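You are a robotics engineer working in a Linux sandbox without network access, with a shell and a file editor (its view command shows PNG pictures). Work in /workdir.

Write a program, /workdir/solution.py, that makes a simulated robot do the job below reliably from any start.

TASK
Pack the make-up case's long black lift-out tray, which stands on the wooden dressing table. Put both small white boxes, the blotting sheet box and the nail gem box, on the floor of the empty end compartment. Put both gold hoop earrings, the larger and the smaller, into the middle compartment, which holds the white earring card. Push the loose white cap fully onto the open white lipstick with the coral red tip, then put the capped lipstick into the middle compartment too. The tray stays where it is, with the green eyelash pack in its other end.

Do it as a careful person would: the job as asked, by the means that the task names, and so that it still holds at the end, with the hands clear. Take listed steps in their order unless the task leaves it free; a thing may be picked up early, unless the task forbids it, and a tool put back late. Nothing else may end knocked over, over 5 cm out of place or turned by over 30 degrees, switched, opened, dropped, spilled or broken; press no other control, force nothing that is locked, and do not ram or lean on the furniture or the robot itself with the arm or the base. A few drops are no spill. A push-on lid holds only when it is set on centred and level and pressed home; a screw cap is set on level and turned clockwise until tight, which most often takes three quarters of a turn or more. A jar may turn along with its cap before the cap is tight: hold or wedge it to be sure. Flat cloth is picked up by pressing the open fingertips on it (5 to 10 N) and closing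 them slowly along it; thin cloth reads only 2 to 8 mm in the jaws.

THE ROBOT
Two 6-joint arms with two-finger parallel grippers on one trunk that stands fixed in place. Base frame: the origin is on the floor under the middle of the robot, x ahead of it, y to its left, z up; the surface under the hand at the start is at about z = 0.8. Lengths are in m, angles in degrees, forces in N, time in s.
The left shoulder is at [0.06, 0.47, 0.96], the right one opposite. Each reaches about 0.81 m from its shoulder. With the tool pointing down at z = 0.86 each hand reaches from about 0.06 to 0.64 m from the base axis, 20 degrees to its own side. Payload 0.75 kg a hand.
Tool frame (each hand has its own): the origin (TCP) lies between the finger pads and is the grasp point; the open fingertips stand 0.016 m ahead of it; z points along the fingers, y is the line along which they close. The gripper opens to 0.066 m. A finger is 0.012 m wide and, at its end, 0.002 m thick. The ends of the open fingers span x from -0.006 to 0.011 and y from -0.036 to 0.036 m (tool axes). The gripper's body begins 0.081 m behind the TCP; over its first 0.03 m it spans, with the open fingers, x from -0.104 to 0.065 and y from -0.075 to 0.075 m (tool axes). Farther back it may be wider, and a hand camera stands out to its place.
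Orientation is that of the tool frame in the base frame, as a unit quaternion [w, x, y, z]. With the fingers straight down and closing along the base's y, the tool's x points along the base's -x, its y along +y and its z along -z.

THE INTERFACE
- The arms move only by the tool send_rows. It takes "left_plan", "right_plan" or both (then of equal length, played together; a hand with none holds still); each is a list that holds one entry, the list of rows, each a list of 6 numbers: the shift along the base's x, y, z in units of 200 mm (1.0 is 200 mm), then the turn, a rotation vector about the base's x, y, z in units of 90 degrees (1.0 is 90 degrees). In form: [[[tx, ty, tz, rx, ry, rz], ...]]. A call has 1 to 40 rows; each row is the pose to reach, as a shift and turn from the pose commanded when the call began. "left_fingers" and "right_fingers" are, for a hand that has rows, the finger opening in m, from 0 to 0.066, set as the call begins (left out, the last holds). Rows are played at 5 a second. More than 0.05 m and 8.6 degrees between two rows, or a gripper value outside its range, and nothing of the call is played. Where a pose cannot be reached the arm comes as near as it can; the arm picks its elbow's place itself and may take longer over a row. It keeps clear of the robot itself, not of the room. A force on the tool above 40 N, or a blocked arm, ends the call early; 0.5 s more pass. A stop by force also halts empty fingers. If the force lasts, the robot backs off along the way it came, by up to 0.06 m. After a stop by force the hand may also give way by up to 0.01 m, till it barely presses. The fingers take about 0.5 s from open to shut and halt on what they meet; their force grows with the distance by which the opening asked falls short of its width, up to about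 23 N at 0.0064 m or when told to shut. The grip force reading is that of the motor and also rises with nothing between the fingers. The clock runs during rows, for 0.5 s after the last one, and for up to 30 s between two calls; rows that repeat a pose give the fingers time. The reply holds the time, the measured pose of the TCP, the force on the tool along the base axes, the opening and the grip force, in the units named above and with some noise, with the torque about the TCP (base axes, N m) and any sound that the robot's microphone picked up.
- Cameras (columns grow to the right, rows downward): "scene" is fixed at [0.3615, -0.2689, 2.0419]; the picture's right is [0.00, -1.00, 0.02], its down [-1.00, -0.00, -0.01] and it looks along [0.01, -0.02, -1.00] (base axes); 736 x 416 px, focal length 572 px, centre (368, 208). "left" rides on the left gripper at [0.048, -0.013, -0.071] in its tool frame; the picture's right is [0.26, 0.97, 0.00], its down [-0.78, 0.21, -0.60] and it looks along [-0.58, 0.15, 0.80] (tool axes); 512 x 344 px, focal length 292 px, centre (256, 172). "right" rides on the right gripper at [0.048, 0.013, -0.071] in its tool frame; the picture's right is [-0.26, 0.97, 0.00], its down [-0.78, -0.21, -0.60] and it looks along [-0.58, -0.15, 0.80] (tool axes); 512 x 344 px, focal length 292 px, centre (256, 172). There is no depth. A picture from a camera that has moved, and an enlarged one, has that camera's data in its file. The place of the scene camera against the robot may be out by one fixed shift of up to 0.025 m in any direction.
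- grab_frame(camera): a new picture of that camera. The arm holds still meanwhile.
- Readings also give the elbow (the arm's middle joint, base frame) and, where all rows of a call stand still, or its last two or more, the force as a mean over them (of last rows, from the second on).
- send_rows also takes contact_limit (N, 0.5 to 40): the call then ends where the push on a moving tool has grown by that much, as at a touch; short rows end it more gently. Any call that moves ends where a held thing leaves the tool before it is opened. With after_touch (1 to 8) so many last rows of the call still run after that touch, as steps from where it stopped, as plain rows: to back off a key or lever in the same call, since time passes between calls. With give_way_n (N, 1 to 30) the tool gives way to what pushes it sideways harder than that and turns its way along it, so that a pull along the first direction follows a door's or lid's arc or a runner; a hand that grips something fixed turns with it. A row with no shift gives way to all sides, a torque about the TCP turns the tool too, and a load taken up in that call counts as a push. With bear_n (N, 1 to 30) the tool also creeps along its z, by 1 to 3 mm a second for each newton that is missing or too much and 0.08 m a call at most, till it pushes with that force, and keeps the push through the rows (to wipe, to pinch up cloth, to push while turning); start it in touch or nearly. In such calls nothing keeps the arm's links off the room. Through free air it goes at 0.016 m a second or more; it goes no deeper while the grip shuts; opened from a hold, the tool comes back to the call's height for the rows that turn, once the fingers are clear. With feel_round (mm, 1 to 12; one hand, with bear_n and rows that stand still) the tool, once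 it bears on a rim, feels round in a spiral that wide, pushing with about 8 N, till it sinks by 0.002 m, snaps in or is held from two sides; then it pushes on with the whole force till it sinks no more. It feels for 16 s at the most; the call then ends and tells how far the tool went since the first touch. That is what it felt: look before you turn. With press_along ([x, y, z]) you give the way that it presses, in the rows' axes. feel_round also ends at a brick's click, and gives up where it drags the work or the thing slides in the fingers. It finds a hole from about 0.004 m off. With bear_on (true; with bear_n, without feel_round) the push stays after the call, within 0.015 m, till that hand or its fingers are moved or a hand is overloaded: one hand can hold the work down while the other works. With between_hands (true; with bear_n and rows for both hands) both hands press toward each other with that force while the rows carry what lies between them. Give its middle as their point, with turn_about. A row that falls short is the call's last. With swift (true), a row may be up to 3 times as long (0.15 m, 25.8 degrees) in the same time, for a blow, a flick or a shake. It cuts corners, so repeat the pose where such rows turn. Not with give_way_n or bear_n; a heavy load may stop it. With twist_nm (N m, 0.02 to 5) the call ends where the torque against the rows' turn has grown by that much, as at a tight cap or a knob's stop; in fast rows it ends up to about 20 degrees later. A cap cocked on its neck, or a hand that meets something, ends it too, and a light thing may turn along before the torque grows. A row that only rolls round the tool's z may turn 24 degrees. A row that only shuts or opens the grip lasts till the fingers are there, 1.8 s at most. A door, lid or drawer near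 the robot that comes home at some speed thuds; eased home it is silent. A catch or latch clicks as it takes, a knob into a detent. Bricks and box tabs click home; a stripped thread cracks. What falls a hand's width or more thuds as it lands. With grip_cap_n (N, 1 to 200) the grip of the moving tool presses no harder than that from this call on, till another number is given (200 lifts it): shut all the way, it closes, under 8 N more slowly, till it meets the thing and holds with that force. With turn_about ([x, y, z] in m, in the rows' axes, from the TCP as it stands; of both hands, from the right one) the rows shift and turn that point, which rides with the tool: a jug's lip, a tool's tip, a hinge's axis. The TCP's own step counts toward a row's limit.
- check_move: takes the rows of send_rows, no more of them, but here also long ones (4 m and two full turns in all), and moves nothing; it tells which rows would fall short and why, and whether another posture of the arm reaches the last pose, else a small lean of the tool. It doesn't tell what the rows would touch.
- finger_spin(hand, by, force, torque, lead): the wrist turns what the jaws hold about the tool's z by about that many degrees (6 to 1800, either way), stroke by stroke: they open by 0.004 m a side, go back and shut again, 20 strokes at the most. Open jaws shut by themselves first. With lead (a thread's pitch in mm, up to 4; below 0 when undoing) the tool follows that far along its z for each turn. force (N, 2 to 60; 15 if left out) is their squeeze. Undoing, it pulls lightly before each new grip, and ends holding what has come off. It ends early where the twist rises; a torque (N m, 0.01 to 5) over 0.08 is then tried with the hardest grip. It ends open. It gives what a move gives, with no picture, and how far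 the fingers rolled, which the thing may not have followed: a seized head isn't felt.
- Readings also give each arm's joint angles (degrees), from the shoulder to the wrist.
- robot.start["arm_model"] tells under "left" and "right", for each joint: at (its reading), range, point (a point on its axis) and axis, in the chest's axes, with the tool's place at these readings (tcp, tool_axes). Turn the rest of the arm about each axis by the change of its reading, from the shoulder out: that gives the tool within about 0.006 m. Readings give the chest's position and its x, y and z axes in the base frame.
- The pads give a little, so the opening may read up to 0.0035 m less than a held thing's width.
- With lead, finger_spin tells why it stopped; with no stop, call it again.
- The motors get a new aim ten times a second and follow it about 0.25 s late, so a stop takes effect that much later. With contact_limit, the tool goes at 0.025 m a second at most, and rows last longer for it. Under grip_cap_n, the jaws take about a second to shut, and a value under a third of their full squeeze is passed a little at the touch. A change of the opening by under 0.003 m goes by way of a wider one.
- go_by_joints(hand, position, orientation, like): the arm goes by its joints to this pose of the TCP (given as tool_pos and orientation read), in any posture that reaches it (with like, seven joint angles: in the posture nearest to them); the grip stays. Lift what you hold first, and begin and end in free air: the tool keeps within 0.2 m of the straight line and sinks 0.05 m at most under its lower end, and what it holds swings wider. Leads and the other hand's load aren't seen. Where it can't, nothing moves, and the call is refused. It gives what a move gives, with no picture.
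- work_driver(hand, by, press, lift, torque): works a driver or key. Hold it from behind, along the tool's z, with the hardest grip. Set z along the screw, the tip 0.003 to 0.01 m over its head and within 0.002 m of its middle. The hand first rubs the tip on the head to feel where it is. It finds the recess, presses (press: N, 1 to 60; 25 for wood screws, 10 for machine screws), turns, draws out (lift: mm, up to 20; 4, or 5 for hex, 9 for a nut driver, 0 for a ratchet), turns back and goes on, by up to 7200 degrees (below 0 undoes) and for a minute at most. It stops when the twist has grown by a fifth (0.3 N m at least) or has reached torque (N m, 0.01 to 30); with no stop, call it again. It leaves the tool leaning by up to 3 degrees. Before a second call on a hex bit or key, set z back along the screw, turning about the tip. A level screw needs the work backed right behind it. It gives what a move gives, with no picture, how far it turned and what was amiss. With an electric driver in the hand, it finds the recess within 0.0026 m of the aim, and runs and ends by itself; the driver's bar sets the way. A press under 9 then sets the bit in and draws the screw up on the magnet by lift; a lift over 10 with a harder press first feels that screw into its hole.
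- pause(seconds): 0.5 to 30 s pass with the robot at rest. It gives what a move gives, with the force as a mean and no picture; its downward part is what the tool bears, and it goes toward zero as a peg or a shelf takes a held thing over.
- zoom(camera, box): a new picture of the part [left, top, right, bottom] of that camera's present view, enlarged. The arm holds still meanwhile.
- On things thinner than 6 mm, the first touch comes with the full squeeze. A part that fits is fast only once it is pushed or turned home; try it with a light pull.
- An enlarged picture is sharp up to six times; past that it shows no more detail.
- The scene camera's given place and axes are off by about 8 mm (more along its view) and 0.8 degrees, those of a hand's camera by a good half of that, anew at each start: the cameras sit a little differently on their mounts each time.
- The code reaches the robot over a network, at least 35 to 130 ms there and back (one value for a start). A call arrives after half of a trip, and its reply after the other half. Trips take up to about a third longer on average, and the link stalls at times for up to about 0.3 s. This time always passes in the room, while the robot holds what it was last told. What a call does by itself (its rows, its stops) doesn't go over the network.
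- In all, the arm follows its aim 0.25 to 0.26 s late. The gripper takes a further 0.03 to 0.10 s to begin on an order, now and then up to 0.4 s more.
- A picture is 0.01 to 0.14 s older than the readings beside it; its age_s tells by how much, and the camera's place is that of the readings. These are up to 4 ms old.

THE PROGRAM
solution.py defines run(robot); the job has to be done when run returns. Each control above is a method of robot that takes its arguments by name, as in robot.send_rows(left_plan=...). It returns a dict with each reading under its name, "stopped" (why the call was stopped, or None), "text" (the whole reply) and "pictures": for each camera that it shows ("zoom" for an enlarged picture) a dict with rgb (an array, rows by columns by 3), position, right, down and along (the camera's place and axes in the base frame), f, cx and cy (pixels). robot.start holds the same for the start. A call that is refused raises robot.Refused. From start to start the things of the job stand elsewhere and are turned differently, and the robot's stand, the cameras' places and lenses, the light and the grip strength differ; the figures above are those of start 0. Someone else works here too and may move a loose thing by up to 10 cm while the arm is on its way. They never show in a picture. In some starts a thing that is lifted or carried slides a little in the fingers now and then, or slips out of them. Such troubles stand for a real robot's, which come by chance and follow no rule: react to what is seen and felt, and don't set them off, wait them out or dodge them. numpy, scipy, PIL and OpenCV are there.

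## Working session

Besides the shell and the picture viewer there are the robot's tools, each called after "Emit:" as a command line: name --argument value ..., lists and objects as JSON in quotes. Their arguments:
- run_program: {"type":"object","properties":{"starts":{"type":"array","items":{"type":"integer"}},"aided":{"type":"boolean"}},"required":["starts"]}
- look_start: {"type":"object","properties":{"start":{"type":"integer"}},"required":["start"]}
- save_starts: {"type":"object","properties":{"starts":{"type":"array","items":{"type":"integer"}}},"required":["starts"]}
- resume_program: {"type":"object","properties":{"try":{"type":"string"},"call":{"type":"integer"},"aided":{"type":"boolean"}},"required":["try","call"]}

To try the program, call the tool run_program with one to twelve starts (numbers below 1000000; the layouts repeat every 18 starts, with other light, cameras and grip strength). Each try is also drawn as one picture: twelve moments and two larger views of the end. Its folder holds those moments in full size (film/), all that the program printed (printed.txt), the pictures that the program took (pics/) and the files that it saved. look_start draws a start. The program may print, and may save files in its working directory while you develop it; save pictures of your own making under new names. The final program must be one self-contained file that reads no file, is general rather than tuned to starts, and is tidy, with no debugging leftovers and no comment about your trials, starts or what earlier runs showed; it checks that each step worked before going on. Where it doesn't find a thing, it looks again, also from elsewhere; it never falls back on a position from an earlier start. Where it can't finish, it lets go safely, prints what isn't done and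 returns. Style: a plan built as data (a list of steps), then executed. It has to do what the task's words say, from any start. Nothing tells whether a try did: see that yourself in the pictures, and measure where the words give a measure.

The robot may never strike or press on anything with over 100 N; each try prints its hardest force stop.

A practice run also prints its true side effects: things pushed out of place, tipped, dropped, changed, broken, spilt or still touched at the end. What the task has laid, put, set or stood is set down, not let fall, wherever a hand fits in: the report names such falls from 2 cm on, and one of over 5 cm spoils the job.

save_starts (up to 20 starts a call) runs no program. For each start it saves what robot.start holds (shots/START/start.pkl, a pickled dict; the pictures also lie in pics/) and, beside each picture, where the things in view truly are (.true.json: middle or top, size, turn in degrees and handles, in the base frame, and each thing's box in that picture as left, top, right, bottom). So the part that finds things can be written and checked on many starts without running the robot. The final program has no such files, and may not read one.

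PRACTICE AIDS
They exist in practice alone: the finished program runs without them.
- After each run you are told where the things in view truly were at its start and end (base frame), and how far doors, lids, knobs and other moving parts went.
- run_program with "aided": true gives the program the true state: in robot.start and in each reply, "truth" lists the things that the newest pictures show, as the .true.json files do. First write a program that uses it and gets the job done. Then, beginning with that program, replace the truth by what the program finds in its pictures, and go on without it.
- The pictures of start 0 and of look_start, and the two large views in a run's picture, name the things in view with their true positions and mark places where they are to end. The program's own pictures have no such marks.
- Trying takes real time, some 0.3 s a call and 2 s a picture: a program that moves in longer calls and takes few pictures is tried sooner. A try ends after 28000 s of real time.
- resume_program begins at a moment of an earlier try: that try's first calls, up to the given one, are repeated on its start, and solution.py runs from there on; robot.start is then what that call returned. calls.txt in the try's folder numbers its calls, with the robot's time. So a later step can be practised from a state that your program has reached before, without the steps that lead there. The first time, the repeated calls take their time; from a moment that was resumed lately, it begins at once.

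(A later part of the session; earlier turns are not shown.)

```bash
cd /workdir; cat dev/p4_world.py
```

```text
# ----------------------------------------------------------------------------- things

class Thing:
    """A thing on the table. Its part of the estimate is how far it is from its anchor.

    It counts as fallen from when it slips out of a hand till it has been set down in the tray.
    """

    def __init__(self, name, shape, estimate):
        self.name, self.shape, self.estimate = name, shape, estimate
        self.anchor, self.fallen = None, False
        estimate.restart(name, np.zeros(6))

    @property
    def known(self):
        return self.anchor is not None

    def pose(self):
        return self.anchor @ twist(self.estimate[self.name])

    def place(self):
        return place_of(self.pose())

    def block(self, berth=WIDE_BERTH):
        size = self.shape.size
        return Block(self.pose() @ shift(z=size[2] / 2), size, berth)

    def assume(self, pose, doubt, level=True):
        """Take it to be at this pose, give or take a length; if level, its height is sure."""
        self.anchor = pose
        self.estimate.restart(self.name, np.zeros(6))
        self.loosen(doubt, level)

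    def loosen(self, doubt, level=True):
        angle = min(doubt / self.shape.size[0], 0.2)
        free = [True, True, not level, not level, not level, len(self.shape.yaws) > 1]
        self.estimate.loosen(self.name, np.repeat([doubt, angle], 3) * free)

    def observe(self, picture, least=0.55, guess=None):
        """Find it near its place and learn from that. Tells whether it is there."""
        def predict():
            return picture.seen_from(self.pose())

        names, slop, width = (picture.camera, self.name), self.shape.slop, self.shape.size[1]
        to_eye = np.r_[place_of(inverse(predict())), 0, 0, 0] * 2 * slop / width
        noise = np.diag(np.repeat([slop, slop / width], 3) ** 2) + np.outer(to_eye, to_eye)
        spread = np.linalg.cholesky(self.estimate.doubt(predict, names, noise))
        if guess is None:
            sighting = picture.track(self.shape, self.pose(), spread)
        else:
            start = np.linalg.solve(spread, untwist(inverse(self.pose()) @ guess))
            sighting = picture.fit(self.shape, self.pose(), spread, start)
        if sighting.quality > least:
            self.estimate.update(predict, names, noise, picture.seen_from(sighting.pose),
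                                 sighting.covariance)
        return sighting.quality > least

    def adopt(self, picture, sighting, foot):
        """Take it to be what was sighted, wherever it was before."""
        self.assume(upright(sighting.pose, foot), 0.06)
        self.observe(picture, 0.3, sighting.pose)


def tray_walls(tray):
    """The four walls and the two dividers."""
    (length, width), wall = TRAY_OUTER, (TRAY_OUTER[1] - TRAY_INNER[1]) / 2
    walls = [(0, (width - wall) / 2, length, wall), ((length - wall) / 2, 0, wall, width),
             (COMPARTMENT_PITCH / 2, 0, wall, width)]
    return [Block(tray @ shift(side * x, side * y, TRAY_HEIGHT / 2), np.r_[size, TRAY_HEIGHT],
                  TIGHT_BERTH)
            for x, y, *size in walls for side in (1, -1)]


def leaning_hoops(tray):
    """The poses of a hoop that stands on the table and leans on the outside of the tray's rim."""
    tilts = np.arange(66, 87) * DEG
    stands = (shift(TRAY_HEIGHT / np.tan(tilts), 0, HOOP_WIRE / 2) @ turn(1, tilts)
              @ shift(-HOOP_RADIUS))
    sides = [turn(2, yaw) @ shift(out, np.arange(-along, along, 0.002))
             for yaw, (out, along) in ((0, TRAY_OUTER / 2), (90 * DEG, TRAY_OUTER[::-1] / 2))]
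    return products(tray, BOTH_WAYS, np.concatenate(sides), stands)


# ----------------------------------------------------------------------------- looking

PLATFORM = Block(shift(-0.05, 0, 0.7), np.array([0.5, 1.2, 0.27]))
CLUTTER = Block(shift(0.6, 0, TABLE), np.array([0.8, 3, 0.156]), (0.004, 0.01))
TABLE_CORNERS = np.array([[0.2, -0.95], [0.74, 0.95]])
SCENE_ERRORS = np.r_[0.015, 0.015, 0.02, np.full(3, 0.8 * DEG)]
LEANS = np.array([-24, -12, 0, 12, 24]) * DEG


def views(place, distances, leans=LEANS):
    """Poses of a hand whose camera sees a place between the fingers and beyond them."""
    distances = np.asarray(distances)
    return products(shift(*place), YAWS, turn(0, leans[::2]), DOWN @ turn(1, leans),
                    shift(0.4 * distances - 0.008, 0, -distances))


class Workplace:
    """What is known of the table, and the looking that keeps it up to date."""

    def __init__(self, robot):
        self.robot, self.estimate = robot, Filter()
        self.estimate.restart("scene", SCENE_ERRORS)
        self.arms = [Arm(robot, side, self.estimate) for side in ("left", "right")]
        self.tray = Thing("tray", TRAY_SHAPE, self.estimate)
        self.card = Thing("earring card", CARD_SHAPE, self.estimate)
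        self.things = {name: Thing(name, shape, self.estimate) for name, shape in [
            ("first box", BOX_SHAPE), ("second box", BOX_SHAPE), ("first hoop", HOOP_SHAPE),
            ("second hoop", HOOP_SHAPE), ("cap", CAP_SHAPE), ("lipstick", LIPSTICK_SHAPE)]}
        self.overview, self.tiles = None, []
        self.case, self.case_views = None, []
        self.parked, self.surveyed = set(), False

    @property
    def ready_arms(self):
        return [arm for arm in self.arms if arm.calibrated]

    def case_block(self):
        return Block(self.case, CASE, (0.01, 0.035))

    def furniture(self):
        """The robot's platform, the case, and the bottles and lamps at the back on either side."""
        if self.case is None:
            return [PLATFORM]
        return [PLATFORM, self.case_block()] + [
            Block(self.case @ shift(0.1, side * 0.82, -CASE[2] / 2), np.array([0.4, 0.8, 0.4]))
            for side in (1, -1)]

    def surroundings(self, arm):
        """All that an arm has to keep clear of on its way, the more so if it isn't calibrated."""
        wary = self.case is not None and not arm.calibrated
        return self.furniture() + [CLUTTER] + [Block(self.case, CASE, (0.025, 0.055))] * wary

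    def obstacles(self, *but):
        """All that a hand has to keep clear of near the table, but for these things."""
        things = [thing.block(TIGHT_BERTH if thing.shape is BOX_SHAPE else WIDE_BERTH)
                  for thing in self.things.values()
                  if thing.known and thing not in but and thing.shape.size[2] > 0.01]
        return self.furniture() + tray_walls(self.tray.pose()) + things

    def travel(self, arm, pose):
        """Move an arm above the things on the table, with the other one out of the way."""
        for other in self.arms:
            if other is not arm:
                self.park(other)
        self.parked.discard(arm)
        self.surveyed = False
        arm.travel(pose, self.surroundings(arm))

    def park(self, arm):
        if arm not in self.parked:
            if self.case is None and arm.pose()[0, 3] > 0.25:
                arm.slide(shift(0.25 - arm.pose()[0, 3]) @ arm.pose(), 1.0)
            side = np.sign(arm.chain.shoulder[1])
            arm.travel(shift(0.085, side * 0.2, 1.03) @ turn(2, -side * 60 * DEG) @ DOWN,
                       self.surroundings(arm))
            self.parked.add(arm)

    def scene_picture(self, box=None):
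        data = shot(self.robot, "scene", box)
        return Picture("scene", data, lambda: camera_pose(data) @ twist(self.estimate["scene"]))

    def hand_picture(self, arm, data, q=None, past_load=True):
        """A hand's picture in which the fingers, their load and what is hidden are ignored."""
        q = arm.q if q is None else q
        picture = Picture(arm.side, data, lambda: arm.pose(q) @ arm.mount(),
                          0.002 if arm.calibrated else 0.015)
        for side in (1, -1):
            picture.hide(arm.pose(q), finger_body(arm.opening, side, [0, 0.06]))
        if arm.held and past_load:
            picture.hide(arm.pose(q) @ arm.hold, arm.held.shape.vertices)
        if self.case is not None:
            picture.blocks.append(self.case_block())
        if self.tray.known:
            picture.blocks += tray_walls(self.tray.pose() @ shift(z=-TRIM_HEIGHT / 2))
        return picture

    def look(self, arm, closely_at=None):
        """A new picture of a hand; enlarged round a place, if one is given."""
        box = None
        if closely_at is not None:
            view = self.hand_picture(arm, arm.first_picture)
            middle = view.pixels(transform(inverse(view.locate()), np.array([closely_at])))[0]
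            corner = np.clip(middle - view.size / 4, 0, view.size / 2)
            box = np.r_[corner, corner + view.size / 2]
        return self.hand_picture(arm, shot(self.robot, arm.side, box))

    def view_costs(self, arm, poses, points, shun=()):
        """How poorly each pose suits for seeing the points afresh."""
        costs = strain(arm.chain, poses, OPEN, self.surroundings(arm))
        usable = np.isfinite(costs)
        if usable.any():
            q, view = arm.chain.joints(poses[usable]), self.hand_picture(arm, arm.first_picture)
            hidden = 1 - view.shows(points, poses[usable] @ arm.mount()).mean(1)
            novelty = np.min([norm((q - other) * [1.5, 1.5, 1.5, 1, 1, 0.4]) for other in shun]
                             or [0], 0)
            way = np.abs(q - arm.q).max(1)
            costs[usable] = 0.4 * costs[usable] + 6 * hidden + 0.2 * way - novelty
        return costs

    def go_and_see(self, arms, poses, points, shun=()):
        """Bring the best of these hands to its best pose for seeing the points. Gives its arm."""
        costs = np.array([self.view_costs(arm, poses, points, shun) for arm in arms])
        which, best = np.unravel_index(costs.argmin(), costs.shape)
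        if np.isinf(costs[which, best]):
            raise Trouble("no hand can get there to look")
        self.travel(arms[which], poses[best])
        return arms[which]

    def top_views(self, compartment, distances):
        """Poses of a hand above a compartment, and the points round its floor."""
        middle = self.tray.pose() @ shift(compartment)
        aside = shift(*grid([-0.03, 0, 0.03], [-0.03, 0, 0.03]))
        return (products(middle, aside, views(np.zeros(3), distances)),
                transform(middle, rectangle(COMPARTMENT * 0.95, FLOOR_LEVEL, 2)))

    def survey(self):
        """Take the scene camera's pictures with the arms out of the way."""
        if not self.surveyed:
            for arm in self.arms:
                self.park(arm)
            self.overview = self.scene_picture()
            size = self.overview.size
            self.tiles = [self.scene_picture(np.r_[corner, corner + size * 9 / 16])
                          for corner in np.stack(grid([0, 7 / 16], [0, 7 / 16]), -1) * size]
            self.place_case()
            for picture in [self.overview] + self.tiles:
                picture.blocks = [self.case_block()]
            self.surveyed = True

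    def place_case(self):
        """Take the case's place from the scene camera, unless the hands have seen it better."""
        case, covered = self.overview.find_case()
        if covered < 0.2:
            raise Trouble("the make-up case, which the arms must avoid, can't be made out")
        if self.case is None or norm(place_of(case - self.case)) > 0.08:
            self.case = case

    def find_tray(self):
        """Find the tray, and which way round it stands."""
        self.survey()
        picture = self.overview
        for y in (0, -0.3, 0.3, -0.5, 0.5, None):
            sightings = picture.find(TRAY_SHAPE, *TABLE_CORNERS)
            if sightings and sightings[0].quality > 0.55:
                break
            if y is None:
                raise Trouble("the tray can't be found")
            place = np.array([0.36, y, TABLE])
            picture = self.look(self.go_and_see(self.arms, views(place, [0.25]), place[None]))
        sighting = sightings[0]
        ends = sighting.pose @ BOTH_WAYS
        floor = np.stack(grid(COMPARTMENT_PITCH + np.linspace(-0.035, 0.035, 8),
                              np.linspace(-0.055, 0.055, 12), [0.02]), -1)
        greens = picture.tint_at(-PINK, transform(ends, floor))
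        greens = np.nan_to_num(greens, nan=np.nanmedian(greens) + 0.3)
        sighting.pose = ends[greens.mean(1).argmax()]
        self.tray.adopt(picture, sighting, TABLE)

    def calibrate(self, arm):
        """Learn an arm's errors from the earring card and from its own fingers.

        Where the pictures don't agree, all that they taught is forgotten and it begins anew.
        """
        estimate, shun = self.estimate, []
        for _ in range(2):
            before = estimate.state.copy(), estimate.covariance.copy(), self.card.anchor, self.case
            shots = self.study_card(arm, shun)
            arm.calibrated = bool(shots) and self.study_fingers(arm, [data for data, _ in shots])
            if arm.calibrated:
                for data, q in shots:
                    self.case_views.append(self.hand_picture(arm, data, q))
                    self.tray.observe(self.case_views[-1], 0.65)
                self.case = refine_case(self.case_views, self.case)
                return
            estimate.state, estimate.covariance, self.card.anchor, self.case = before
        raise Trouble(f"the {arm.side} arm can't be calibrated")

    def study_card(self, arm, shun):
        """See the card from all sides. Gives the pictures with their postures, if they agree."""
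        shots, seen = [], 0
        while seen < 8:
            if len(shots) - seen > 3:
                return []
            poses, points = self.top_views(MIDDLE, [0.2])
            if seen:
                if not self.ready_arms:
                    self.case = refine_case([self.hand_picture(arm, *s) for s in shots], self.case)
                poses = views(self.card.place(), [0.12, 0.17])
                points = transform(self.card.pose(), rectangle(CARD * 1.2, 0.002, 2))
            self.go_and_see([arm], poses, points, shun)
            shun.append(arm.q)
            shots.append((shot(self.robot, arm.side), arm.q))
            picture = self.hand_picture(arm, *shots[-1])
            if self.card.known:
                seen += self.card.observe(picture, 0.75)
                continue
            picture.blocks, middle = [], self.tray.place()[:2]
            found = picture.find(CARD_SHAPE, middle - 0.09, middle + 0.09, FLOOR)
            if found and found[0].quality > 0.9:
                self.card.adopt(picture, found[0], FLOOR)
                seen += 1
        return shots

    def study_fingers(self, arm, shots):
        """Fit the fingers to the brightest of many pictures, in which only they stay dark."""
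        def predict():
            return inverse(arm.mount())

        brightest = np.max([data["rgb"] for data in shots + [arm.first_picture]], 0)
        picture = Picture(arm.side, dict(shots[0], rgb=brightest), arm.mount)
        noise = np.diag(np.repeat([0.0001, 0.1 * DEG], 3) ** 2)
        spread = np.linalg.cholesky(self.estimate.doubt(predict, [arm.side], noise))
        best = max((picture.track(fingers_shape(arm.opening), np.eye(4), widening * spread)
                    for widening in (1, 1.5, 2, 3)), key=lambda sighting: sighting.quality)
        if best.quality > 0.8:
            self.estimate.update(predict, [arm.side], noise, picture.seen_from(best.pose),
                                 best.covariance)
        return best.quality > 0.8

    def ground(self, place):
        """The height of the table or of the tray's floor at a place."""
        inside = self.tray.block().distance(np.r_[place[:2], FLOOR]) < 0
        return FLOOR if inside else TABLE

    def twins(self, thing):
        """The other things of its shape whose places are sure."""
        return [other for other in self.things.values() if other is not thing
                and other.shape is thing.shape and other.known and not other.fallen]

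    def vacant(self, thing, places):
        """Whether its twin isn't at each place."""
        return nearest(places, [twin.place()[None] for twin in self.twins(thing)]) > 0.008

    def plausible(self, thing, place):
        """Whether a thing can stand at a place, where neither its twin nor the card is seen."""
        clearance = min(wall.distance(place) for wall in tray_walls(self.tray.pose()))
        left_there = thing.known and norm(thing.place() - place) < 0.05
        on_card = thing.shape is not HOOP_SHAPE and self.card.block().distance(place) < 0.005
        return (clearance > thing.shape.size[1] / 2 - 0.008 and (left_there or not on_card)
                and self.vacant(thing, place[None])[0])

    def sightings(self, thing, picture, low, high, foot=TABLE):
        """What may be the thing in a picture, between two corners."""
        return [sighting for sighting in picture.find(thing.shape, low, high, foot)
                if self.plausible(thing, np.r_[sighting.pose[:2, 3], FLOOR])]

    def spot(self, thing, picture, place, reach):
        """The best sighting of a thing round a place, the nearer the better, or None."""
        found = [sighting for span in (0.015, reach) for sighting in self.sightings(
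            thing, picture, place[:2] - span, place[:2] + span, self.ground(place))]
        return max((one for one in found if one.quality > 0.6), default=None,
                   key=lambda one: one.quality - 3 * norm(place_of(one.pose) - place))

    def leads(self, thing):
        """Places where a thing may be: where the scene camera suggests, then all round."""
        if thing.known or not self.tiles:
            self.survey()
        tried = []
        found = [one for tile in self.tiles for one in self.sightings(thing, tile, *TABLE_CORNERS)]
        for sighting in sorted(found, key=lambda one: -one.quality):
            place = np.r_[sighting.pose[:2, 3], TABLE]
            new = all(norm(place - other) > 0.04 for other in tried)
            if new and sighting.quality > 0.35 and len(tried) < 4:
                tried.append(place)
                yield place
        cells = np.stack(grid(*(np.arange(*ends, 0.03) for ends in TABLE_CORNERS.T), [TABLE]), -1)
        away = norm(cells - (thing.place() if thing.known else self.tray.place()))
        cells = cells[np.argsort(away - 0.5 * ~self.overview.shows(cells)[0])]
        reach = np.min([norm(cells - arm.chain.shoulder) for arm in self.ready_arms], 0)
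        free = np.min([block.distance(cells) for block in self.furniture()], 0)
        cells = cells[(reach < 0.7) & (free > 0.03)]
        for _ in range(16):
            if len(cells):
                yield cells[0]
                cells = cells[norm(cells - cells[0]) > 0.11]

    def look_anew(self, place, shun, distances=(0.12, 0.16), round_it=circle(0.04, 0.01, 8)):
        """A picture of a place from a posture unlike the shunned ones, which it then joins."""
        arm = self.go_and_see(self.ready_arms, views(place, distances), place + round_it, shun)
        shun.append(arm.q)
        return self.look(arm)

    def search_at(self, thing, places):
        """Look till a thing is seen standing where a lead or a first look put it."""
        shun = []
        for place in places:
            with suppress(Trouble):
                for _ in range(2):
                    picture = self.look_anew(place, shun)
                    if not (sighting := self.spot(thing, picture, place, 0.14)):
                        break
                    expected, place = place, place_of(sighting.pose)
                    if norm(place[:2] - expected[:2]) < 0.025:
                        thing.adopt(picture, sighting, self.ground(place))
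                        return True
        return False

    def search_level(self, thing):
        return thing.known and self.search_at(thing, [thing.place()] * 2)

    def search_tumbled(self, thing, place=None):
        """Look from more and more sides for a thing that may lie tilted or on top of another."""
        if not thing.known or thing.shape not in (BOX_SHAPE, HOOP_SHAPE):
            return False
        place = np.r_[(thing.place() if place is None else place)[:2], TABLE + 0.02]
        shun, pictures = [], []
        with suppress(Trouble):
            for count in (3, 2, 2):
                for _ in range(count):
                    pictures.append(self.look_anew(place, shun, [0.16]))
                    for twin in self.twins(thing):
                        pictures[-1].hide_outline(twin.shape, twin.pose())
                pose = find_tumbled(pictures, thing.shape, place, lambda at: self.vacant(thing, at))
                if len(clear := clear_views(pictures, thing.shape, pose)) >= 2:
                    thing.assume(pose, 0.003, level=False)
                    return any([thing.observe(picture, guess=pose) for picture in clear])
        return False

    def search_leaning(self, thing):
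        """Look from beyond the rim for a hoop that leans on the tray, whose wall may hide it."""
        poses = leaning_hoops(self.tray.pose())
        poses = poses[norm(place_of(poses) - thing.place()) < 0.11]
        if thing.shape is not HOOP_SHAPE or not len(poses):
            return False
        feet, shun, pictures = place_of(poses[::10] @ shift(HOOP_RADIUS)), [], []
        place = feet.mean(0) + [0, 0, HOOP_RADIUS]
        with suppress(Trouble):
            for _ in range(5):
                pictures.append(self.look_anew(place, shun, [0.14, 0.18], feet - place))
                pose = poses[np.argmax(sum(one.scores(EDGE_ON_HOOP, poses) for one in pictures))]
                if len(clear_views(pictures, EDGE_ON_HOOP, pose)) >= 2:
                    thing.assume(pose, 0.003, level=False)
                    return True
        return False

    def search_table(self, thing):
        return self.search_at(thing, self.leads(thing))

    def search_tray(self, thing):
        places = place_of(self.tray.pose() @ shift([END, MIDDLE, -END]))
        return any(self.search_tumbled(thing, place)
                   for place in places[np.argsort(norm(places - thing.place()))])

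    def search(self, thing):
        """Find a thing with the hands' cameras, first where it was and then everywhere."""
        ways = [self.search_level, self.search_tumbled, self.search_table]
        if thing.fallen:
            ways = [self.search_tumbled, self.search_leaning, self.search_level, self.search_table,
                    self.search_tray]
        if not any(way(thing) for way in ways):
            raise Trouble(f"the {thing.name} can't be found")
```

```bash
cd /workdir; sed -n 298,326p runs/045_start1/calls.txt | cut -c1-330; ls runs/045_start1/pics | grep -E '^(30|31|32)'
```

```text
298 536.9 s send_rows
299 538.0 s send_rows
300 538.1 s grab_frame
301 550.5 s send_rows
302 550.6 s grab_frame
303 551.9 s send_rows
304 553.7 s send_rows
305 553.7 s grab_frame
306 555.2 s send_rows
307 556.4 s send_rows
308 557.5 s send_rows
309 558.5 s send_rows
310 564.0 s send_rows
311 566.0 s send_rows
312 568.2 s send_rows
313 569.6 s send_rows
314 571.0 s send_rows
315 572.1 s send_rows
316 573.1 s send_rows
317 574.9 s send_rows
318 576.0 s send_rows
319 576.1 s grab_frame
320 578.5 s send_rows
321 578.6 s grab_frame
322 579.6 s send_rows
323 580.8 s send_rows
324 580.9 s grab_frame
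325 582.4 s send_rows
326 583.3 s send_rows
303_right.json
303_right.png
306_left.json
306_left.png
309_right.json
309_right.png
312_right.json
312_right.png
315_right.json
315_right.png
326_left.json
326_left.png
328_left.json
328_left.png
```

```bash
cd /workdir; cat dev/p2_arm.py
```

```text
# ----------------------------------------------------------------------------- estimation

class Filter:
    """A Kalman filter whose state has named parts: arms, the scene camera and things.

    A measurement is a pose that was fitted with the prediction and its doubt as the prior.
    `predict` gives that prediction from the parts with the given names.
    """

    def __init__(self):
        self.parts, self.state, self.covariance = {}, np.zeros(0), np.zeros((0, 0))

    def __getitem__(self, name):
        return self.state[self.parts[name]]

    def restart(self, name, deviations):
        if name not in self.parts:
            self.parts[name] = len(self.state) + np.arange(len(deviations))
            self.state = np.pad(self.state, (0, len(deviations)))
            self.covariance = np.pad(self.covariance, (0, len(deviations)))
        part = self.parts[name]
        self.state[part] = self.covariance[part] = self.covariance[:, part] = 0
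        self.loosen(name, deviations)

    def loosen(self, name, deviations):
        self.covariance[self.parts[name], self.parts[name]] += np.square(deviations)

    def slope(self, predict, names):
        """How the predicted pose moves, in its own axes, with each number of the state."""
        back, slope = inverse(predict()), np.zeros((6, len(self.state)))
        for index in np.concatenate([self.parts[name] for name in names]):
            self.state[index] += 1e-5
            slope[:, index] = untwist(back @ predict()) / 1e-5
            self.state[index] -= 1e-5
        return slope

    def doubt(self, predict, names, noise):
        slope = self.slope(predict, names)
        return slope @ self.covariance @ slope.T + noise

    def update(self, predict, names, noise, pose, covariance):
        before = self.state
        for _ in range(3):
            slope = self.slope(predict, names)
            gain = self.covariance @ slope.T @ inverse(slope @ self.covariance @ slope.T + noise)
            surprise = untwist(inverse(predict()) @ pose) + slope @ (self.state - before)
            self.state = before + gain @ surprise
        keep = np.eye(len(before)) - gain @ slope
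        self.covariance = keep @ self.covariance @ keep.T + gain @ (noise + covariance) @ gain.T


# ----------------------------------------------------------------------------- moving

class Arm:
    """One arm. Poses are true ones; postures are the joint angles as they are read.

    Its errors are an offset and a sag for each joint, a height, and its camera's shift and turn.
    Friction lets each joint trail its aim by up to its play; its slack is the share of that
    by which it trails now. The aims allow for it, and the play is learnt as joints turn back.
    """

    ERRORS = np.r_[np.full(6, 1.8 * DEG), np.full(6, 0.5 * DEG), 0.002,
                   np.full(3, 0.005), np.full(3, 0.5 * DEG)]
    PLAY = np.array([0.18, 0.1, 0.42, 0.25, 0.25, 0.18]) * DEG
    PLAY_BY_LOAD = np.array([0, 1.1, 0, 0, 0, 0]) * DEG
    SAG_BY_LOAD = np.array([0, 1.4, 0, 0, 0, 0]) * DEG
    STILL = np.array([0.02, 0.04, 0.04, 0.06, 0.06, 0.15]) * DEG
    STIFFNESS = np.array([43, 265, 280, 10, 37, 10])    # N m / rad
    ROW_UNITS = np.array([0.2, 0.2, 0.2, 90 * DEG, 90 * DEG, 90 * DEG])
    ROW_SHIFT, ROW_TURN = 0.047, 8.2 * DEG
    STAGE = 0.012
    TOUCH = 0.002    # how far the aim may lie below a hand that is held up

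    def __init__(self, robot, side, estimate):
        self.robot, self.side, self.estimate = robot, side, estimate
        estimate.restart(side, self.ERRORS)
        self.chain = Chain(robot.start["arm_model"][side], np.array(robot.start["chest position"]))
        self.friction, self.slack, self.sounds = np.ones(6), np.zeros(6), ""
        self.read(robot.start)
        self.first_picture = robot.start["pictures"][side]
        self.given_mount = inverse(self.chain.pose(self.q)) @ camera_pose(self.first_picture)
        self.calibrated = False
        self.held, self.hold = None, None

    def read(self, reply):
        tool, quaternion = shift(*reply[self.side + "_tool_pos"]), reply[self.side + "_orientation"]
        tool[:3, :3] = Rotation.from_quat(np.roll(quaternion, -1)).as_matrix()
        self.q = self.chain.joints(tool @ shift(*TIP))
        self.opening = reply[self.side + "_opening"]
        self.sounds += reply.get("heard") or ""
        self.reply = reply

    def pose(self, q=None):
        q = self.q if q is None else q
        errors = self.estimate[self.side]
        bent = q + errors[:6] + errors[6:12] * self.chain.load(q)
        return shift(z=errors[12]) @ self.chain.pose(bent)

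    def posture(self, pose):
        errors = self.estimate[self.side]
        q = self.chain.joints(shift(z=-errors[12]) @ pose) - errors[:6]
        return q - errors[6:12] * self.chain.load(q)

    def mount(self):
        """The camera's pose in the hand."""
        return self.given_mount @ twist(self.estimate[self.side][13:])

    def send(self, rows, **options):
        options[self.side + "_plan"] = [(np.array(rows) / self.ROW_UNITS).tolist()]
        try:
            self.read(self.robot.send_rows(**options))
        except self.robot.Refused as refusal:
            raise Trouble(f"a move was refused ({refusal})") from refusal

    def set_fingers(self, opening, squeeze=FULL_SQUEEZE):
        before = self.q
        self.send(np.zeros((1, 6)), grip_cap_n=squeeze, **{self.side + "_fingers": float(opening)})
        self.slack = np.clip(self.slack - (self.q - before) / self.play(before), -1, 1)

    def play(self, q):
        return self.friction * (self.PLAY + self.PLAY_BY_LOAD * np.abs(self.chain.load(q)))

    def aim(self, q, slack):
        return q + slack * self.play(q) - self.SAG_BY_LOAD * self.chain.load(q)

    def stations(self, postures):
        """The postures without their slightest changes, each with the slack that it leaves."""
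        stations = [(self.q, self.slack)]
        for posture in postures:
            q, slack = stations[-1]
            moving = np.abs(posture - q) > self.STILL
            stations.append((np.where(moving, posture, q),
                             np.where(moving, np.sign(posture - q), slack)))
        return stations

    def paced(self, motions, pace):
        """Rows along the motions that begin and end gently."""
        motions = np.r_[np.zeros((1, 6)), motions]
        steps = np.diff(motions, axis=0)
        lengths = np.maximum(norm(steps[:, :3]) / self.ROW_SHIFT,
                             norm(steps[:, 3:]) / self.ROW_TURN)
        way = np.r_[0, np.cumsum(lengths + 1e-9)]
        shares = np.r_[0.5, np.ones(max(0, int(np.ceil(way[-1] / pace - 1.25)))), 0.5, 0.25]
        marks = np.cumsum(shares) / shares.sum() * way[-1]
        return np.stack([np.interp(marks, way, column) for column in motions.T], -1)

    def learn_play(self, before, q, slack):
        pushed, short = q != before, (q - self.q) / self.play(q)
        if np.abs(q - before).max() < 5 * DEG:
            turned_back = pushed & (self.slack * slack < 0)
            growth = 1 + 0.15 * turned_back * short * slack
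            self.friction = np.clip(self.friction * growth, 0.7, 1.7)
            stuck = pushed & ((self.q - before) * slack < 0.3 * np.abs(q - before))
            slack = np.where(pushed, np.where(stuck, 0.85, 1) * slack,
                             np.clip(slack + short, -1, 1))
        self.slack = slack

    def follow(self, postures, pace=1.0):
        """Move through the postures."""
        while len(postures):
            before, stations = self.q, self.stations(postures)
            tools = self.chain.pose(np.array([self.aim(*s) for s in stations])) @ shift(*-TIP)
            motions = difference(tools[0], tools[1:])
            count = max(1, np.logical_and.accumulate(norm(motions[:, 3:]) < 150 * DEG).sum())
            while len(rows := self.paced(motions[:count], pace)) > 40:
                count, pace = (count * 3 // 4, pace) if count > 1 else (1, pace * 1.3)
            self.send(rows)
            if self.reply["stopped"]:
                self.slack = np.zeros(6)
                raise Trouble(self.reply["stopped"])
            self.learn_play(before, *stations[count])
            postures = postures[count:]

    def line(self, start, end, spacing=0.02):
        """Postures that lead the fingertips straight from one posture to another."""
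        ends = place_of(self.chain.pose(np.array([start, end])))
        count = 1 + int(max(norm(ends[1] - ends[0]) / spacing, np.abs(end - start).max() / 0.15))
        poses = self.chain.pose(np.linspace(start, end, count + 1)[1:])
        poses[:, :3, 3] = np.linspace(*ends, count + 1)[1:]
        return self.chain.joints(poses)

    def slide(self, pose, pace=0.5):
        """Go straight to a pose nearby."""
        postures = self.line(self.q, self.posture(pose), 0.005)
        if np.abs(np.diff(np.r_[[self.q], postures], axis=0)).max() > 0.5:
            raise Trouble("the wrist would have to swing round")
        self.follow(postures, pace)

    def rise(self, height):
        self.slide(shift(z=height) @ self.pose())

    def lower(self, pose):
        """Go down in short stages till there or held up. Gives the height that is left."""
        left = self.pose()[2, 3] - pose[2, 3]
        for height in np.linspace(left, 0, 2 + int(abs(left) / self.STAGE))[1:]:
            self.slide(shift(z=height) @ pose, 0.3)
            left = self.pose()[2, 3] - pose[2, 3]
            if left - height > self.STAGE / 2:
                break
        if (leaning := left - height - self.TOUCH) > 0.001:
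            self.send(np.outer([0.5, 1], [0, 0, leaning, 0, 0, 0]))
        return left

    def press(self, force):
        """Push straight down with about this force in N, and ease off again."""
        nudged = self.chain.pose(self.q + 1e-4 * np.eye(6))
        rises = (nudged - self.chain.pose(self.q))[:, 2, 3] / 1e-4
        forces = np.interp(np.arange(15), [0, 5, 10, 14], [0, force, force, 0])
        tools = self.chain.pose(self.q - np.outer(forces, rises / self.STIFFNESS)) @ shift(*-TIP)
        self.send(difference(tools[0], tools[1:]))

    def settle(self, pose, within=0.001, height_within=0.002, rounds=5):
        """Correct the hand's miss of a pose till it is small, with as few joints as will do."""
        for _ in range(rounds):
            miss = difference(self.pose(), pose)
            if abs(miss[2]) > height_within or norm(miss[:2]) > 0.003 or norm(miss[3:]) > 1.2 * DEG:
                self.slide(pose)
            elif norm(miss[:2]) > within:
                wrist = np.eye(6)[3:5]
                slopes = place_of(self.chain.pose(self.q + 1e-4 * wrist) - self.chain.pose(self.q))
                turns = np.linalg.lstsq(slopes[:, :2].T / 1e-4, miss[:2], rcond=0.2)[0]
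                self.follow([self.q + 0.9 * turns @ wrist])
            else:
                return

    def retreats(self, q):
        """Postures with the hand drawn up, back and aside from a posture."""
        pose, waist = self.chain.pose(q), shift(*self.chain.shoulder)
        reach = place_of(pose)[:2] - self.chain.shoulder[:2]
        back = -np.r_[np.outer([0, 0.07, 0.15, 0.25], reach / norm(reach)), [[0.05, 0], [0.1, 0]]]
        rise = max(0.01, TABLE + 0.11 - self.pose(q)[2, 3])
        swings = waist @ turn(2, np.array([0, -14, 14]) * DEG) @ inverse(waist)
        postures = self.chain.joints(products(swings, shift(*back.T, rise), pose))
        return [q] + list(postures[self.chain.allows(postures)])

    def route(self, goal, blocks, cargo):
        """The best of many ways to a posture: short, and with room to the blocks.

        A load is kept over the table: if possible, no nearer to its edge than at either end.
        """
        def cost(way):
            ahead = self.chain.pose(way)[:, 0, 3]
            overhang = ahead[[0, -1]].min() - ahead.min() if self.held else 0
            return norm(np.diff(way, axis=0)).sum() + 30 * overhang + 400 * overhang**2

        @functools.cache
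        def leg(start, end):
            postures = self.line(np.array(start), np.array(end))
            smooth = np.abs(np.diff(np.r_[[start], postures], axis=0)).max() < 0.4
            free = room(self.chain, postures, self.opening, blocks, cargo).min(0)
            return postures, np.where(smooth, free, -np.inf)

        wanted = room(self.chain, np.array([self.q, goal]), self.opening, blocks, cargo).min(0)
        ways = [np.array([self.q, first, last, goal])
                for first in self.retreats(self.q) for last in self.retreats(goal)]
        best, least = None, np.inf
        for way in sorted(ways, key=cost):
            if cost(way) >= least:
                break
            legs = [leg(tuple(a), tuple(b)) for a, b in zip(way, way[1:]) if (a != b).any()]
            free = np.min([free for _, free in legs], 0)
            total = cost(way) + 16 * max(0, (wanted - free).max()) ** 2
            if np.all(free > np.minimum(0, wanted - 0.15)) and total < least:
                best, least = np.concatenate([postures for postures, _ in legs]), total
        if best is None:
            raise Trouble("there is no free way for the arm")
        return best

    def travel(self, pose, blocks):
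        cargo = transform(self.hold, self.held.shape.vertices) if self.held else None
        self.follow(self.route(self.posture(pose), blocks, cargo))


def camera_pose(data):
    """The pose that is given with a picture."""
    pose = shift(*data["position"])
    axes = np.stack([data["right"], data["down"], data["along"]], 1)
    pose[:3, :3] = Rotation.from_matrix(axes).as_matrix()
    return pose


def shot(robot, camera, box=None):
    """The data of a new picture, or of the enlarged part of one."""
    if box is None:
        return robot.grab_frame(camera=camera)["pictures"][camera]
    return robot.zoom(camera=camera, box=[int(round(edge)) for edge in box])["pictures"]["zoom"]
```

```bash
cd /workdir; cat dev/p1_kin.py
```

```text
"""Pack the make-up tray: two boxes, two hoop earrings and the capped lipstick.

The arms' readings are off by some millimetres and degrees, so each arm first calibrates
itself on the earring card and on its own fingertips. Things are found by fitting their known
shapes to the pictures. The job is the list PLAN at the end of this file; each of its steps is
checked by eye before the next one begins.

Lengths are in m and angles in radians, unless a name or a comment says otherwise. A pose is
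a 4 x 4 matrix. The pose of a hand has the tool's axes and lies between the fingertips.
"""
import functools
import itertools
from collections import Counter
from contextlib import suppress
from dataclasses import dataclass, field, replace

import cv2
import numpy as np
from scipy.optimize import differential_evolution
from scipy.spatial.transform import Rotation

DEG = np.pi / 180

# ----------------------------------------------------------------------------- measures

TABLE = 0.8
TRAY_OUTER = np.array([0.356, 0.143])
TRAY_INNER = np.array([0.347, 0.134])
TRAY_HEIGHT = 0.052
FLOOR_LEVEL = 0.003
FLOOR = TABLE + FLOOR_LEVEL
TRIM_HEIGHT = 0.005
COMPARTMENT = np.array([0.108, 0.134])
COMPARTMENT_PITCH = 0.119
END, MIDDLE = -COMPARTMENT_PITCH, 0.0    # along the tray, whose x axis points to the eyelashes
CASE = np.array([0.38, 0.278, 0.455])
CASE_FRAME = 0.022
CARD = np.array([0.056, 0.066, 0.001])
BOX = np.array([0.074, 0.05, 0.022])
HOOP_RADIUS, HOOP_WIRE = 0.0282, 0.0026
CAP_RADIUS, CAP_HEIGHT = 0.0106, 0.0466
BASE_RADIUS, BASE_HEIGHT = 0.0106, 0.0265
SLEEVE_RADIUS, SLEEVE_TOP = 0.0075, 0.0457
BULLET_RADIUS, BULLET_SHOULDER, BULLET_TOP = 0.0059, 0.0583, 0.067

OPEN = 0.066
FULL_SQUEEZE, CARTON_SQUEEZE = 200, 17   # N
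TIP = np.array([0.0025, 0.0, 0.016])     # the middle of the fingertips, in the tool frame
FINGER_WIDTH, FINGER_END = 0.012, 0.0015
FINGER_FLARE, FINGER_TAPER = 0.36, 0.42  # growth of half width and thickness with the length


class Trouble(Exception):
    """A step did not go as planned."""


# ----------------------------------------------------------------------------- poses

def turn(axis, angle):
    """Poses turned about the axis 0, 1 or 2."""
    angle = np.asarray(angle, float)
    pose = np.tile(np.eye(4), angle.shape + (1, 1))
    i, j = (axis + 1) % 3, (axis + 2) % 3
    pose[..., i, i] = pose[..., j, j] = np.cos(angle)
    pose[..., j, i], pose[..., i, j] = np.sin(angle), -np.sin(angle)
    return pose


def shift(x=0.0, y=0.0, z=0.0):
    """Poses that are only shifted."""
    offset = np.stack(np.broadcast_arrays(x, y, z), -1)
    pose = np.tile(np.eye(4), offset.shape[:-1] + (1, 1))
    pose[..., :3, 3] = offset
    return pose


def twist(motion):
    """Poses for shifts followed by rotation vectors."""
    motion = np.array(motion, float)
    pose = shift(*np.moveaxis(motion[..., :3], -1, 0))
    pose[..., :3, :3] = Rotation.from_rotvec(motion[..., 3:]).as_matrix()
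    return pose


def inverse(pose):
    return np.linalg.inv(pose)


def transform(pose, points):
    return points @ np.swapaxes(pose[..., :3, :3], -1, -2) + pose[..., None, :3, 3]


def place_of(pose):
    return pose[..., :3, 3]


def yaw_of(pose):
    return np.arctan2(pose[1, 0], pose[0, 0])


def upright(pose, height):
    """The level pose at this height that is nearest to a pose."""
    return shift(*pose[:2, 3], height) @ turn(2, yaw_of(pose))


def difference(a, b):
    """The shifts and rotation vectors that lead from pose a to poses b, in the base's axes."""
    spin = Rotation.from_matrix(b[..., :3, :3] @ a[:3, :3].T).as_rotvec()
    return np.concatenate([place_of(b) - place_of(a), spin], -1)


def untwist(pose):
    return difference(np.eye(4), pose)


def lean_of(pose):
    """The angle between the z axis and the vertical line."""
    return np.arccos(np.minimum(np.abs(pose[..., 2, 2]), 1))


def products(*batches):
    """All products of one pose from each batch."""
    poses = np.eye(4)[None]
    for batch in batches:
        poses = (poses[:, None] @ np.reshape(batch, (1, -1, 4, 4))).reshape(-1, 4, 4)
    return poses


def grid(*values):
    """All combinations of the values, as one flat array for each."""
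    return [v.ravel() for v in np.meshgrid(*values, indexing="ij")]


def norm(vectors):
    return np.linalg.norm(vectors, axis=-1)


def nearest(places, clouds):
    """The distance from each place to the nearest point in any of the clouds."""
    points = np.concatenate([np.zeros((0, 3)), *clouds])
    return norm(places[:, None] - points).min(1, initial=np.inf)


DOWN = turn(1, np.pi)
YAWS = turn(2, np.arange(24) * 15 * DEG)
BOTH_WAYS = turn(2, [0, np.pi])


# ----------------------------------------------------------------------------- arm geometry

class Chain:
    """Waist, shoulder, elbow, forearm roll, wrist pitch and wrist roll of one arm."""

    LOW = np.array([-120, -65, 20, -75, 15, -165]) * DEG
    HIGH = np.array([120, 76, 150, 75, 120, 165]) * DEG

    def __init__(self, model, chest):
        points = np.array(model["point"])
        self.shoulder = points[1] + chest
        self.upper = norm(points[3] - points[1])
        self.fore = norm(points[5] - points[3])
        self.to_tip = shift(*TIP) @ shift(z=norm(np.array(model["tcp"]) - points[5]))

    def frames(self, q):
        """The poses of shoulder, elbow, wrist and hand."""
        shoulder = shift(*self.shoulder) @ turn(2, q[..., 0]) @ turn(1, q[..., 1])
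        elbow = shoulder @ shift(z=self.upper) @ turn(1, q[..., 2]) @ turn(2, q[..., 3])
        wrist = elbow @ shift(z=self.fore) @ turn(1, q[..., 4])
        return shoulder, elbow, wrist, wrist @ turn(2, q[..., 5]) @ self.to_tip

    def pose(self, q):
        return self.frames(q)[-1]

    def joints(self, pose):
        """The joint angles for poses of the hand; a pose too far away gives a straight arm."""
        x, y, z = np.moveaxis(place_of(pose @ inverse(self.to_tip)) - self.shoulder, -1, 0)
        out = np.hypot(x, y)
        cosine = (out**2 + z**2 - self.upper**2 - self.fore**2) / (2 * self.upper * self.fore)
        elbow = np.arccos(np.clip(cosine, -1, 1))
        shoulder = np.arctan2(out, z) - np.arctan2(self.fore * np.sin(elbow),
                                                   self.upper + self.fore * np.cos(elbow))
        waist = np.arctan2(y, x)
        rest = turn(1, -shoulder - elbow) @ turn(2, -waist) @ pose
        return np.stack([waist, shoulder, elbow,
                         np.arctan2(rest[..., 1, 2], rest[..., 0, 2]),
                         np.arccos(np.clip(rest[..., 2, 2], -1, 1)),
                         np.arctan2(rest[..., 2, 1], -rest[..., 2, 0])], -1)

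    def allows(self, q):
        return np.all((q > self.LOW) & (q < self.HIGH), axis=-1)

    def load(self, q):
        """The torque of the arm's own weight on each joint, as a share of its usual largest."""
        shoulder, elbow, wrist, hand = self.frames(q)
        hand_mass = transform(hand, np.array([[-0.02, 0, -0.13]]))[0]
        fore_mass = (place_of(elbow) + place_of(wrist)) / 2

        def torque(frame, axis, mass):
            return -np.cross(frame[:3, axis], mass - place_of(frame))[2]

        return np.array([0.0,
                         (torque(shoulder, 1, hand_mass) + torque(shoulder, 1, fore_mass)) / 0.9,
                         (torque(elbow @ turn(2, -q[3]), 1, (hand_mass + fore_mass) / 2)) / 0.25,
                         torque(elbow, 2, hand_mass) / 0.05,
                         torque(wrist, 1, hand_mass) / 0.05,
                         torque(wrist, 2, hand_mass) / 0.02])


def finger_outline(opening, side, lengths):
    """The four edges of a finger, at these lengths from its end, in the hand's frame."""
    d = np.asarray(lengths)[:, None]
    half_width = np.minimum(FINGER_WIDTH / 2 + FINGER_FLARE * d, 0.032)
    thickness = np.minimum(FINGER_END + FINGER_TAPER * d, 0.026)
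    x = half_width * [1, 1, -1, -1]
    y = side * (opening / 2 + thickness * [1, 0, 0, 1] + 0.09 * d * [0, 1, 1, 0])
    return np.stack(np.broadcast_arrays(x, y, -d), -1).reshape(-1, 3)


def hand_spheres(opening):
    """Centres and radii that cover the fingers, their rail, the cameras and the wrist."""
    lengths = np.r_[np.arange(0, 0.066, 0.005), 0.075, 0.09]
    parts = [(finger_outline(opening, side, lengths), 0.0) for side in (1, -1)]
    parts += [
        (np.stack(grid([-0.018, 0.013], np.linspace(-0.063, 0.063, 7), [-0.105]), -1), 0.017),
        (np.stack(grid([0.05], [-0.013, 0.013], [-0.1]), -1), 0.016),
        (np.stack(grid([-0.097, -0.06], [-0.01, 0.01], [-0.13]), -1), 0.028),
        (np.stack(grid([-0.005], [0.0], [-0.15, -0.18, -0.215]), -1), 0.042),
    ]
    return (np.concatenate([centres for centres, _ in parts]),
            np.concatenate([np.full(len(centres), radius) for centres, radius in parts]))


TIGHT_BERTH, WIDE_BERTH = (0.0, 0.008), (0.006, 0.02)


@dataclass
class Block:
    """An obstacle: a cuboid round a pose, with the least and the wanted distance from it."""
    pose: np.ndarray
    size: np.ndarray
    berth: tuple = WIDE_BERTH

    def distance(self, points):
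        outside = np.abs((points - place_of(self.pose)) @ self.pose[:3, :3]) - self.size / 2
        return norm(np.maximum(outside, 0)) + np.minimum(outside.max(-1), 0)

    def cuts(self, eye, points):
        """Whether the block lies between the eye and each point."""
        eye, points = ((p - place_of(self.pose)) @ self.pose[:3, :3] for p in (eye, points))
        shares = [(side * self.size / 2 - eye) / (points - eye + 1e-12) for side in (1, -1)]
        enter, leave = np.minimum(*shares).max(-1), np.maximum(*shares).min(-1)
        return (enter < leave) & (enter < 0.99) & (leave > 0)


def room(chain, q, opening, blocks, cargo=None):
    """Each posture's room to each block and to the table: 0 is the least, 1 all that is wanted."""
    def share(gap, berth):
        return np.minimum((gap - berth[0]) / (berth[1] - berth[0]), 1)

    _, elbow, wrist, hand = chain.frames(q)
    centres, radii = hand_spheres(opening)
    if cargo is not None:
        centres, radii = np.r_[centres, cargo], np.r_[radii, np.zeros(len(cargo))]
    shares = np.linspace(0, 0.85, 6)[:, None]
    forearm = place_of(elbow)[:, None] * (1 - shares) + place_of(wrist)[:, None] * shares
    points = np.concatenate([transform(hand, centres), forearm], 1)
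    radii = np.r_[radii, np.full(len(shares), 0.035)]
    rooms = np.ones((len(q), len(blocks) + 1))
    rooms[:, -1] = share((points[..., 2] - radii - TABLE)[:, radii > 0].min(1), WIDE_BERTH)
    for index, block in enumerate(blocks):
        near = block.distance(place_of(hand)) < (0.55 if block.size[2] > 0.1 else 0.17)
        rooms[near, index] = share((block.distance(points[near]) - radii).min(1), block.berth)
    return rooms


def strain(chain, poses, opening, blocks, lift=0.0, cargo=None):
    """How awkward it is to come down by `lift` to each pose; infinite where it can't be done."""
    q, above = chain.joints(poses), chain.joints(shift(z=lift) @ poses)
    cost = np.full(len(poses), np.inf)
    usable = chain.allows(q) & chain.allows(above) & (np.abs(q - above).max(-1) < 1.0)
    if usable.any():
        q, above = q[usable], above[usable]
        free = room(chain, q, opening, blocks, cargo).min(1)
        cost[usable] = (np.where(free < 0, np.inf, 4 * (1 - free) ** 2)
                        + (lean_of(poses[usable]) / (25 * DEG)) ** 2
                        + (np.maximum(42 * DEG - above[:, 2], 0) / (14 * DEG)) ** 2
                        + (np.maximum(35 * DEG - q[:, 4], 0) / (15 * DEG)) ** 2
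                        + (q[:, 3] / (70 * DEG)) ** 2
                        + 0.3 * (q[:, 5] / (150 * DEG)) ** 2)
    return cost
```

```bash
cd /workdir/dev; cat off.py | head -60; ls ../runs/045_start1/pics | sed -n 150,260p | grep png | tr '\n' ' '
```

```text
"""offline helpers: load parts, replay logged pictures"""
from scipy.optimize import least_squares
import sys,pickle,time,glob; sys.path.insert(0,'/workdir/dev')
exec(''.join(open(f'/workdir/dev/{p}.py').read() for p in('p1_kin','p2_arm','p3_see','p4_world')))
np.set_printoptions(precision=2,suppress=True,linewidth=190)
def tname(t): return t['name'] if t['name']!='hoop earring' else 'hoop%d'%round(t['size'][0]*1000)
def tpose(t,z=TABLE): return shift(t['centre'][0],t['centre'][1],z)@turn(2,t['yaw']*DEG)
def loadrun(run):
    L=pickle.load(open(f'/workdir/runs/{run}/log.pkl','rb')); T={}; P=[]; tag=''; last=L[0][2]
    for n,k,r,*_ in L:
        for t in r.get('truth',[]): T.setdefault(tname(t),t)
        if n=='tag': tag=k
        if 'left_opening' in r: last=r
        if n in('grab_frame','zoom'): P.append((tag,k['camera'],n=='zoom',list(r['pictures'].values())[0],last))
    class R: start=L[0][2]
    return R,T,P
def draw(pic,shape,pose,im=None,col=(0,255,0)):
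    if im is None:
        im=pic.rgb.clip(0,255).astype('u1')[...,::-1].copy(); im[pic.hidden>0,0]=120
    pts=pic.outline(shape,pose)[0] if shape.solids else shape.probes.mean(1)
    for u in pic.pixels(transform(pic.seen_from(pose),pts)):
        if abs(u).max()<5000: cv2.circle(im,(int(u[0]*16),int(u[1]*16)),8,col,-1,cv2.LINE_AA,4)
    return im
def sheet(ims,n,name='/tmp/m1.png',size=(512,344)):
    ims=[cv2.resize(i,size,interpolation=cv2.INTER_AREA) for i in ims]; ims+=[ims[0]*0]*(-len(ims)%n)
    cv2.imwrite(name,np.vstack([np.hstack(ims[i:i+n]) for i in range(0,len(ims),n)]))
def handpic(arm,data,opening=None):
    q=arm.chain.joints(camera_pose(data)@inverse(arm.given_mount))
    p=Picture(arm.side,data,lambda: arm.pose(q)@arm.mount()); p.q=q
    if opening is not None:
        for sd in(1,-1): p.hide(arm.pose(q),finger_body(opening,sd,[0,.06]))
    return p
def scenepic(est,data):
    g=camera_pose(data); return Picture('scene',data,lambda: g@twist(est['scene']))
def fitfingers(a,D):
    pic=Picture(a.side,dict(D[0],rgb=np.max([d['rgb'] for d in D],0)),a.mount); N=np.diag(np.r_[[.0001]*3,[.1*DEG]*3]**2); pr=lambda: inverse(a.mount())
    for i in range(3):
        s=pic.track(fingers_shape(OPEN),np.eye(4),np.linalg.cholesky(a.estimate.doubt(pr,[a.side],N)))
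        if s.matched>.6: a.estimate.update(pr,[a.side],N,pic.seen_from(s.pose),s.covariance); return
    print('no fingers')
SH={'blotting sheet box':BOX_SHAPE,'nail gem box':BOX_SHAPE,'hoop60':HOOP_SHAPE,'hoop62':HOOP_SHAPE,'lipstick cap':CAP_SHAPE,'lipstick':LIPSTICK_SHAPE}
def calib(run,h,n=8,verbose=True):
    R,T,P=loadrun(run); est=Filter(); a=Arm(R,h,est); D=[p[3] for p in P if p[1]==h and p[0] in('cal','') and not p[2]][:n]
    if len(D)<6: return None
    tray=Thing('tray',TRAY_SHAPE,est); card=Thing('card',CARD_SHAPE,est); tray.assume(tpose(T['lift-out tray']),.02); card.assume(tpose(T['earring card'],TABLE+.003),.02)
    fitfingers(a,D); out=''
    for d in D:
        pic=handpic(a,d,OPEN); b=inverse(tray.pose())@a.pose(pic.q); ok=tray.observe(pic); pic.blocks=tray_walls(tray.pose()); ok2=card.observe(pic)
        out+=' %.2f/%.2f:%.1f'%(tray.sighting.quality,card.sighting.quality,norm(difference(b,inverse(tray.pose())@a.pose(pic.q))[:3])*1e3)
    if verbose: print(run,h,out)
    return a,tray,card,T,P
def logpics(run):
    L=pickle.load(open(f'/workdir/runs/{run}/log.pkl','rb')); P={}
    for i,(n,k,r) in enumerate(L):
        if n in('grab_frame','zoom'):
            d=dict(list(r['pictures'].values())[0]); d['rgb']=cv2.imdecode(d['rgb'],1)[...,::-1].copy(); d['camera']=k['camera']; d['meta']=k.get('meta'); d['truth']=r.get('truth'); P[i]=d
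    return P
def metapic(d,hide_held=False):
    m=d['meta']; p=Picture(d['camera'],d,lambda: m['cam'],.002)
    for sd in(1,-1): p.hide(m['hand'],finger_body(m['opening'],sd,[0,.06]))
284_right.png 294_right.png 296_right.png 299_left.png 303_right.png 306_left.png 309_right.png 312_right.png 315_right.png 326_left.png 328_left.png 331_left.png 334_right.png 337_left.png 341_right.png 344_right.png 347_right.png 361_right.png 363_right.png 367_right.png 371_right.png 375_left.png 377_left.png 380_right.png 385_left.png 387_left.png 389_left.png 391_left.png 393_left.png 395_scene.png 396_zoom.png 397_zoom.png 398_zoom.png 399_zoom.png 401_left.png 404_right.png 407_left.png 410_left.png 413_left.png 416_left.png 418_left.png 420_left.png 422_left.png 426_right.png 430_left.png 432_left.png 435_left.png 438_right.png 441_left.png 444_right.png 446_right.png 450_left.png 453_left.png 456_right.png 
```

View /workdir/runs/045_start1/ov_0305_first_hoop.jpg

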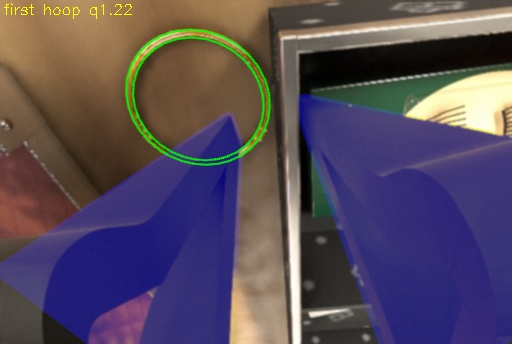

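```bash
cd /workdir; grep -h "While trying\|Stopped" runs/0[2-4]*/printed.txt | sed 's/^.*: //' | sort | uniq -c | sort -rn | head -30; echo; grep -l "isn't in the hand" runs/*/printed.txt | wc -l; ls runs | wc -l; grep -H "isn't in the hand" runs/*/printed.txt | grep -v hoop | cut -c1-200
```

```text
     32 the held thing left the tool; the commanded pose is now the measured one.
     28 the first hoop isn't in the hand.
     23 the second hoop isn't in the hand.
     13 the first box isn't seen where it was.
     11 the first hoop can't be found.
      7 the first hoop isn't seen where it was.
      5 the hand can't bring the lipstick to its place.
      5 no hand can take the second hoop to its place.
      4 the second hoop isn't seen where it was.
      4 the second hoop can't be found.
      4 the hand can't bring the second box to its place.
      4 no hand can take the first hoop to its place.
      3 the second box isn't seen where it was.
      3 lost before.
      2 the fingers missed the first hoop.
      2 the fingers met something on the way down to the second hoop.
      1 there is no free way for the arm.
      1 the force on the tool passed its limit at 40 N (the readings are from after the stop); the commanded pose is now the measured one.
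      1 the first box can't be found.
      1 the fingers missed the second hoop.
      1 the fingers met something on the way down to the first hoop.
      1 the fingers met something behind the first box.

23
194
runs/015_start16/printed.txt:While trying to push the cap onto the lipstick: the cap isn't in the hand as it was.
runs/015_start16/printed.txt:While trying to push the cap onto the lipstick: the cap isn't in the hand as it was.
runs/015_start16/printed.txt:While trying to push the cap onto the lipstick: the cap isn't in the hand as it was.
runs/015_start2/printed.txt:While trying to push the cap onto the lipstick: the cap isn't in the hand as it was.
runs/016_start20/printed.txt:While trying to push the cap onto the lipstick: the cap isn't in the hand as it was.
runs/016_start20/printed.txt:While trying to push the cap onto the lipstick: the cap isn't in the hand as it was.
runs/016_start20/printed.txt:While trying to push the cap onto the lipstick: the cap isn't in the hand as it was.
runs/016_start20/printed.txt:While trying to push the cap onto the lipstick: the cap isn't in the hand as it was.
runs/016_start20/printed.txt:While trying to push the cap onto the lipstick: the cap isn't in the hand as it was.
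```

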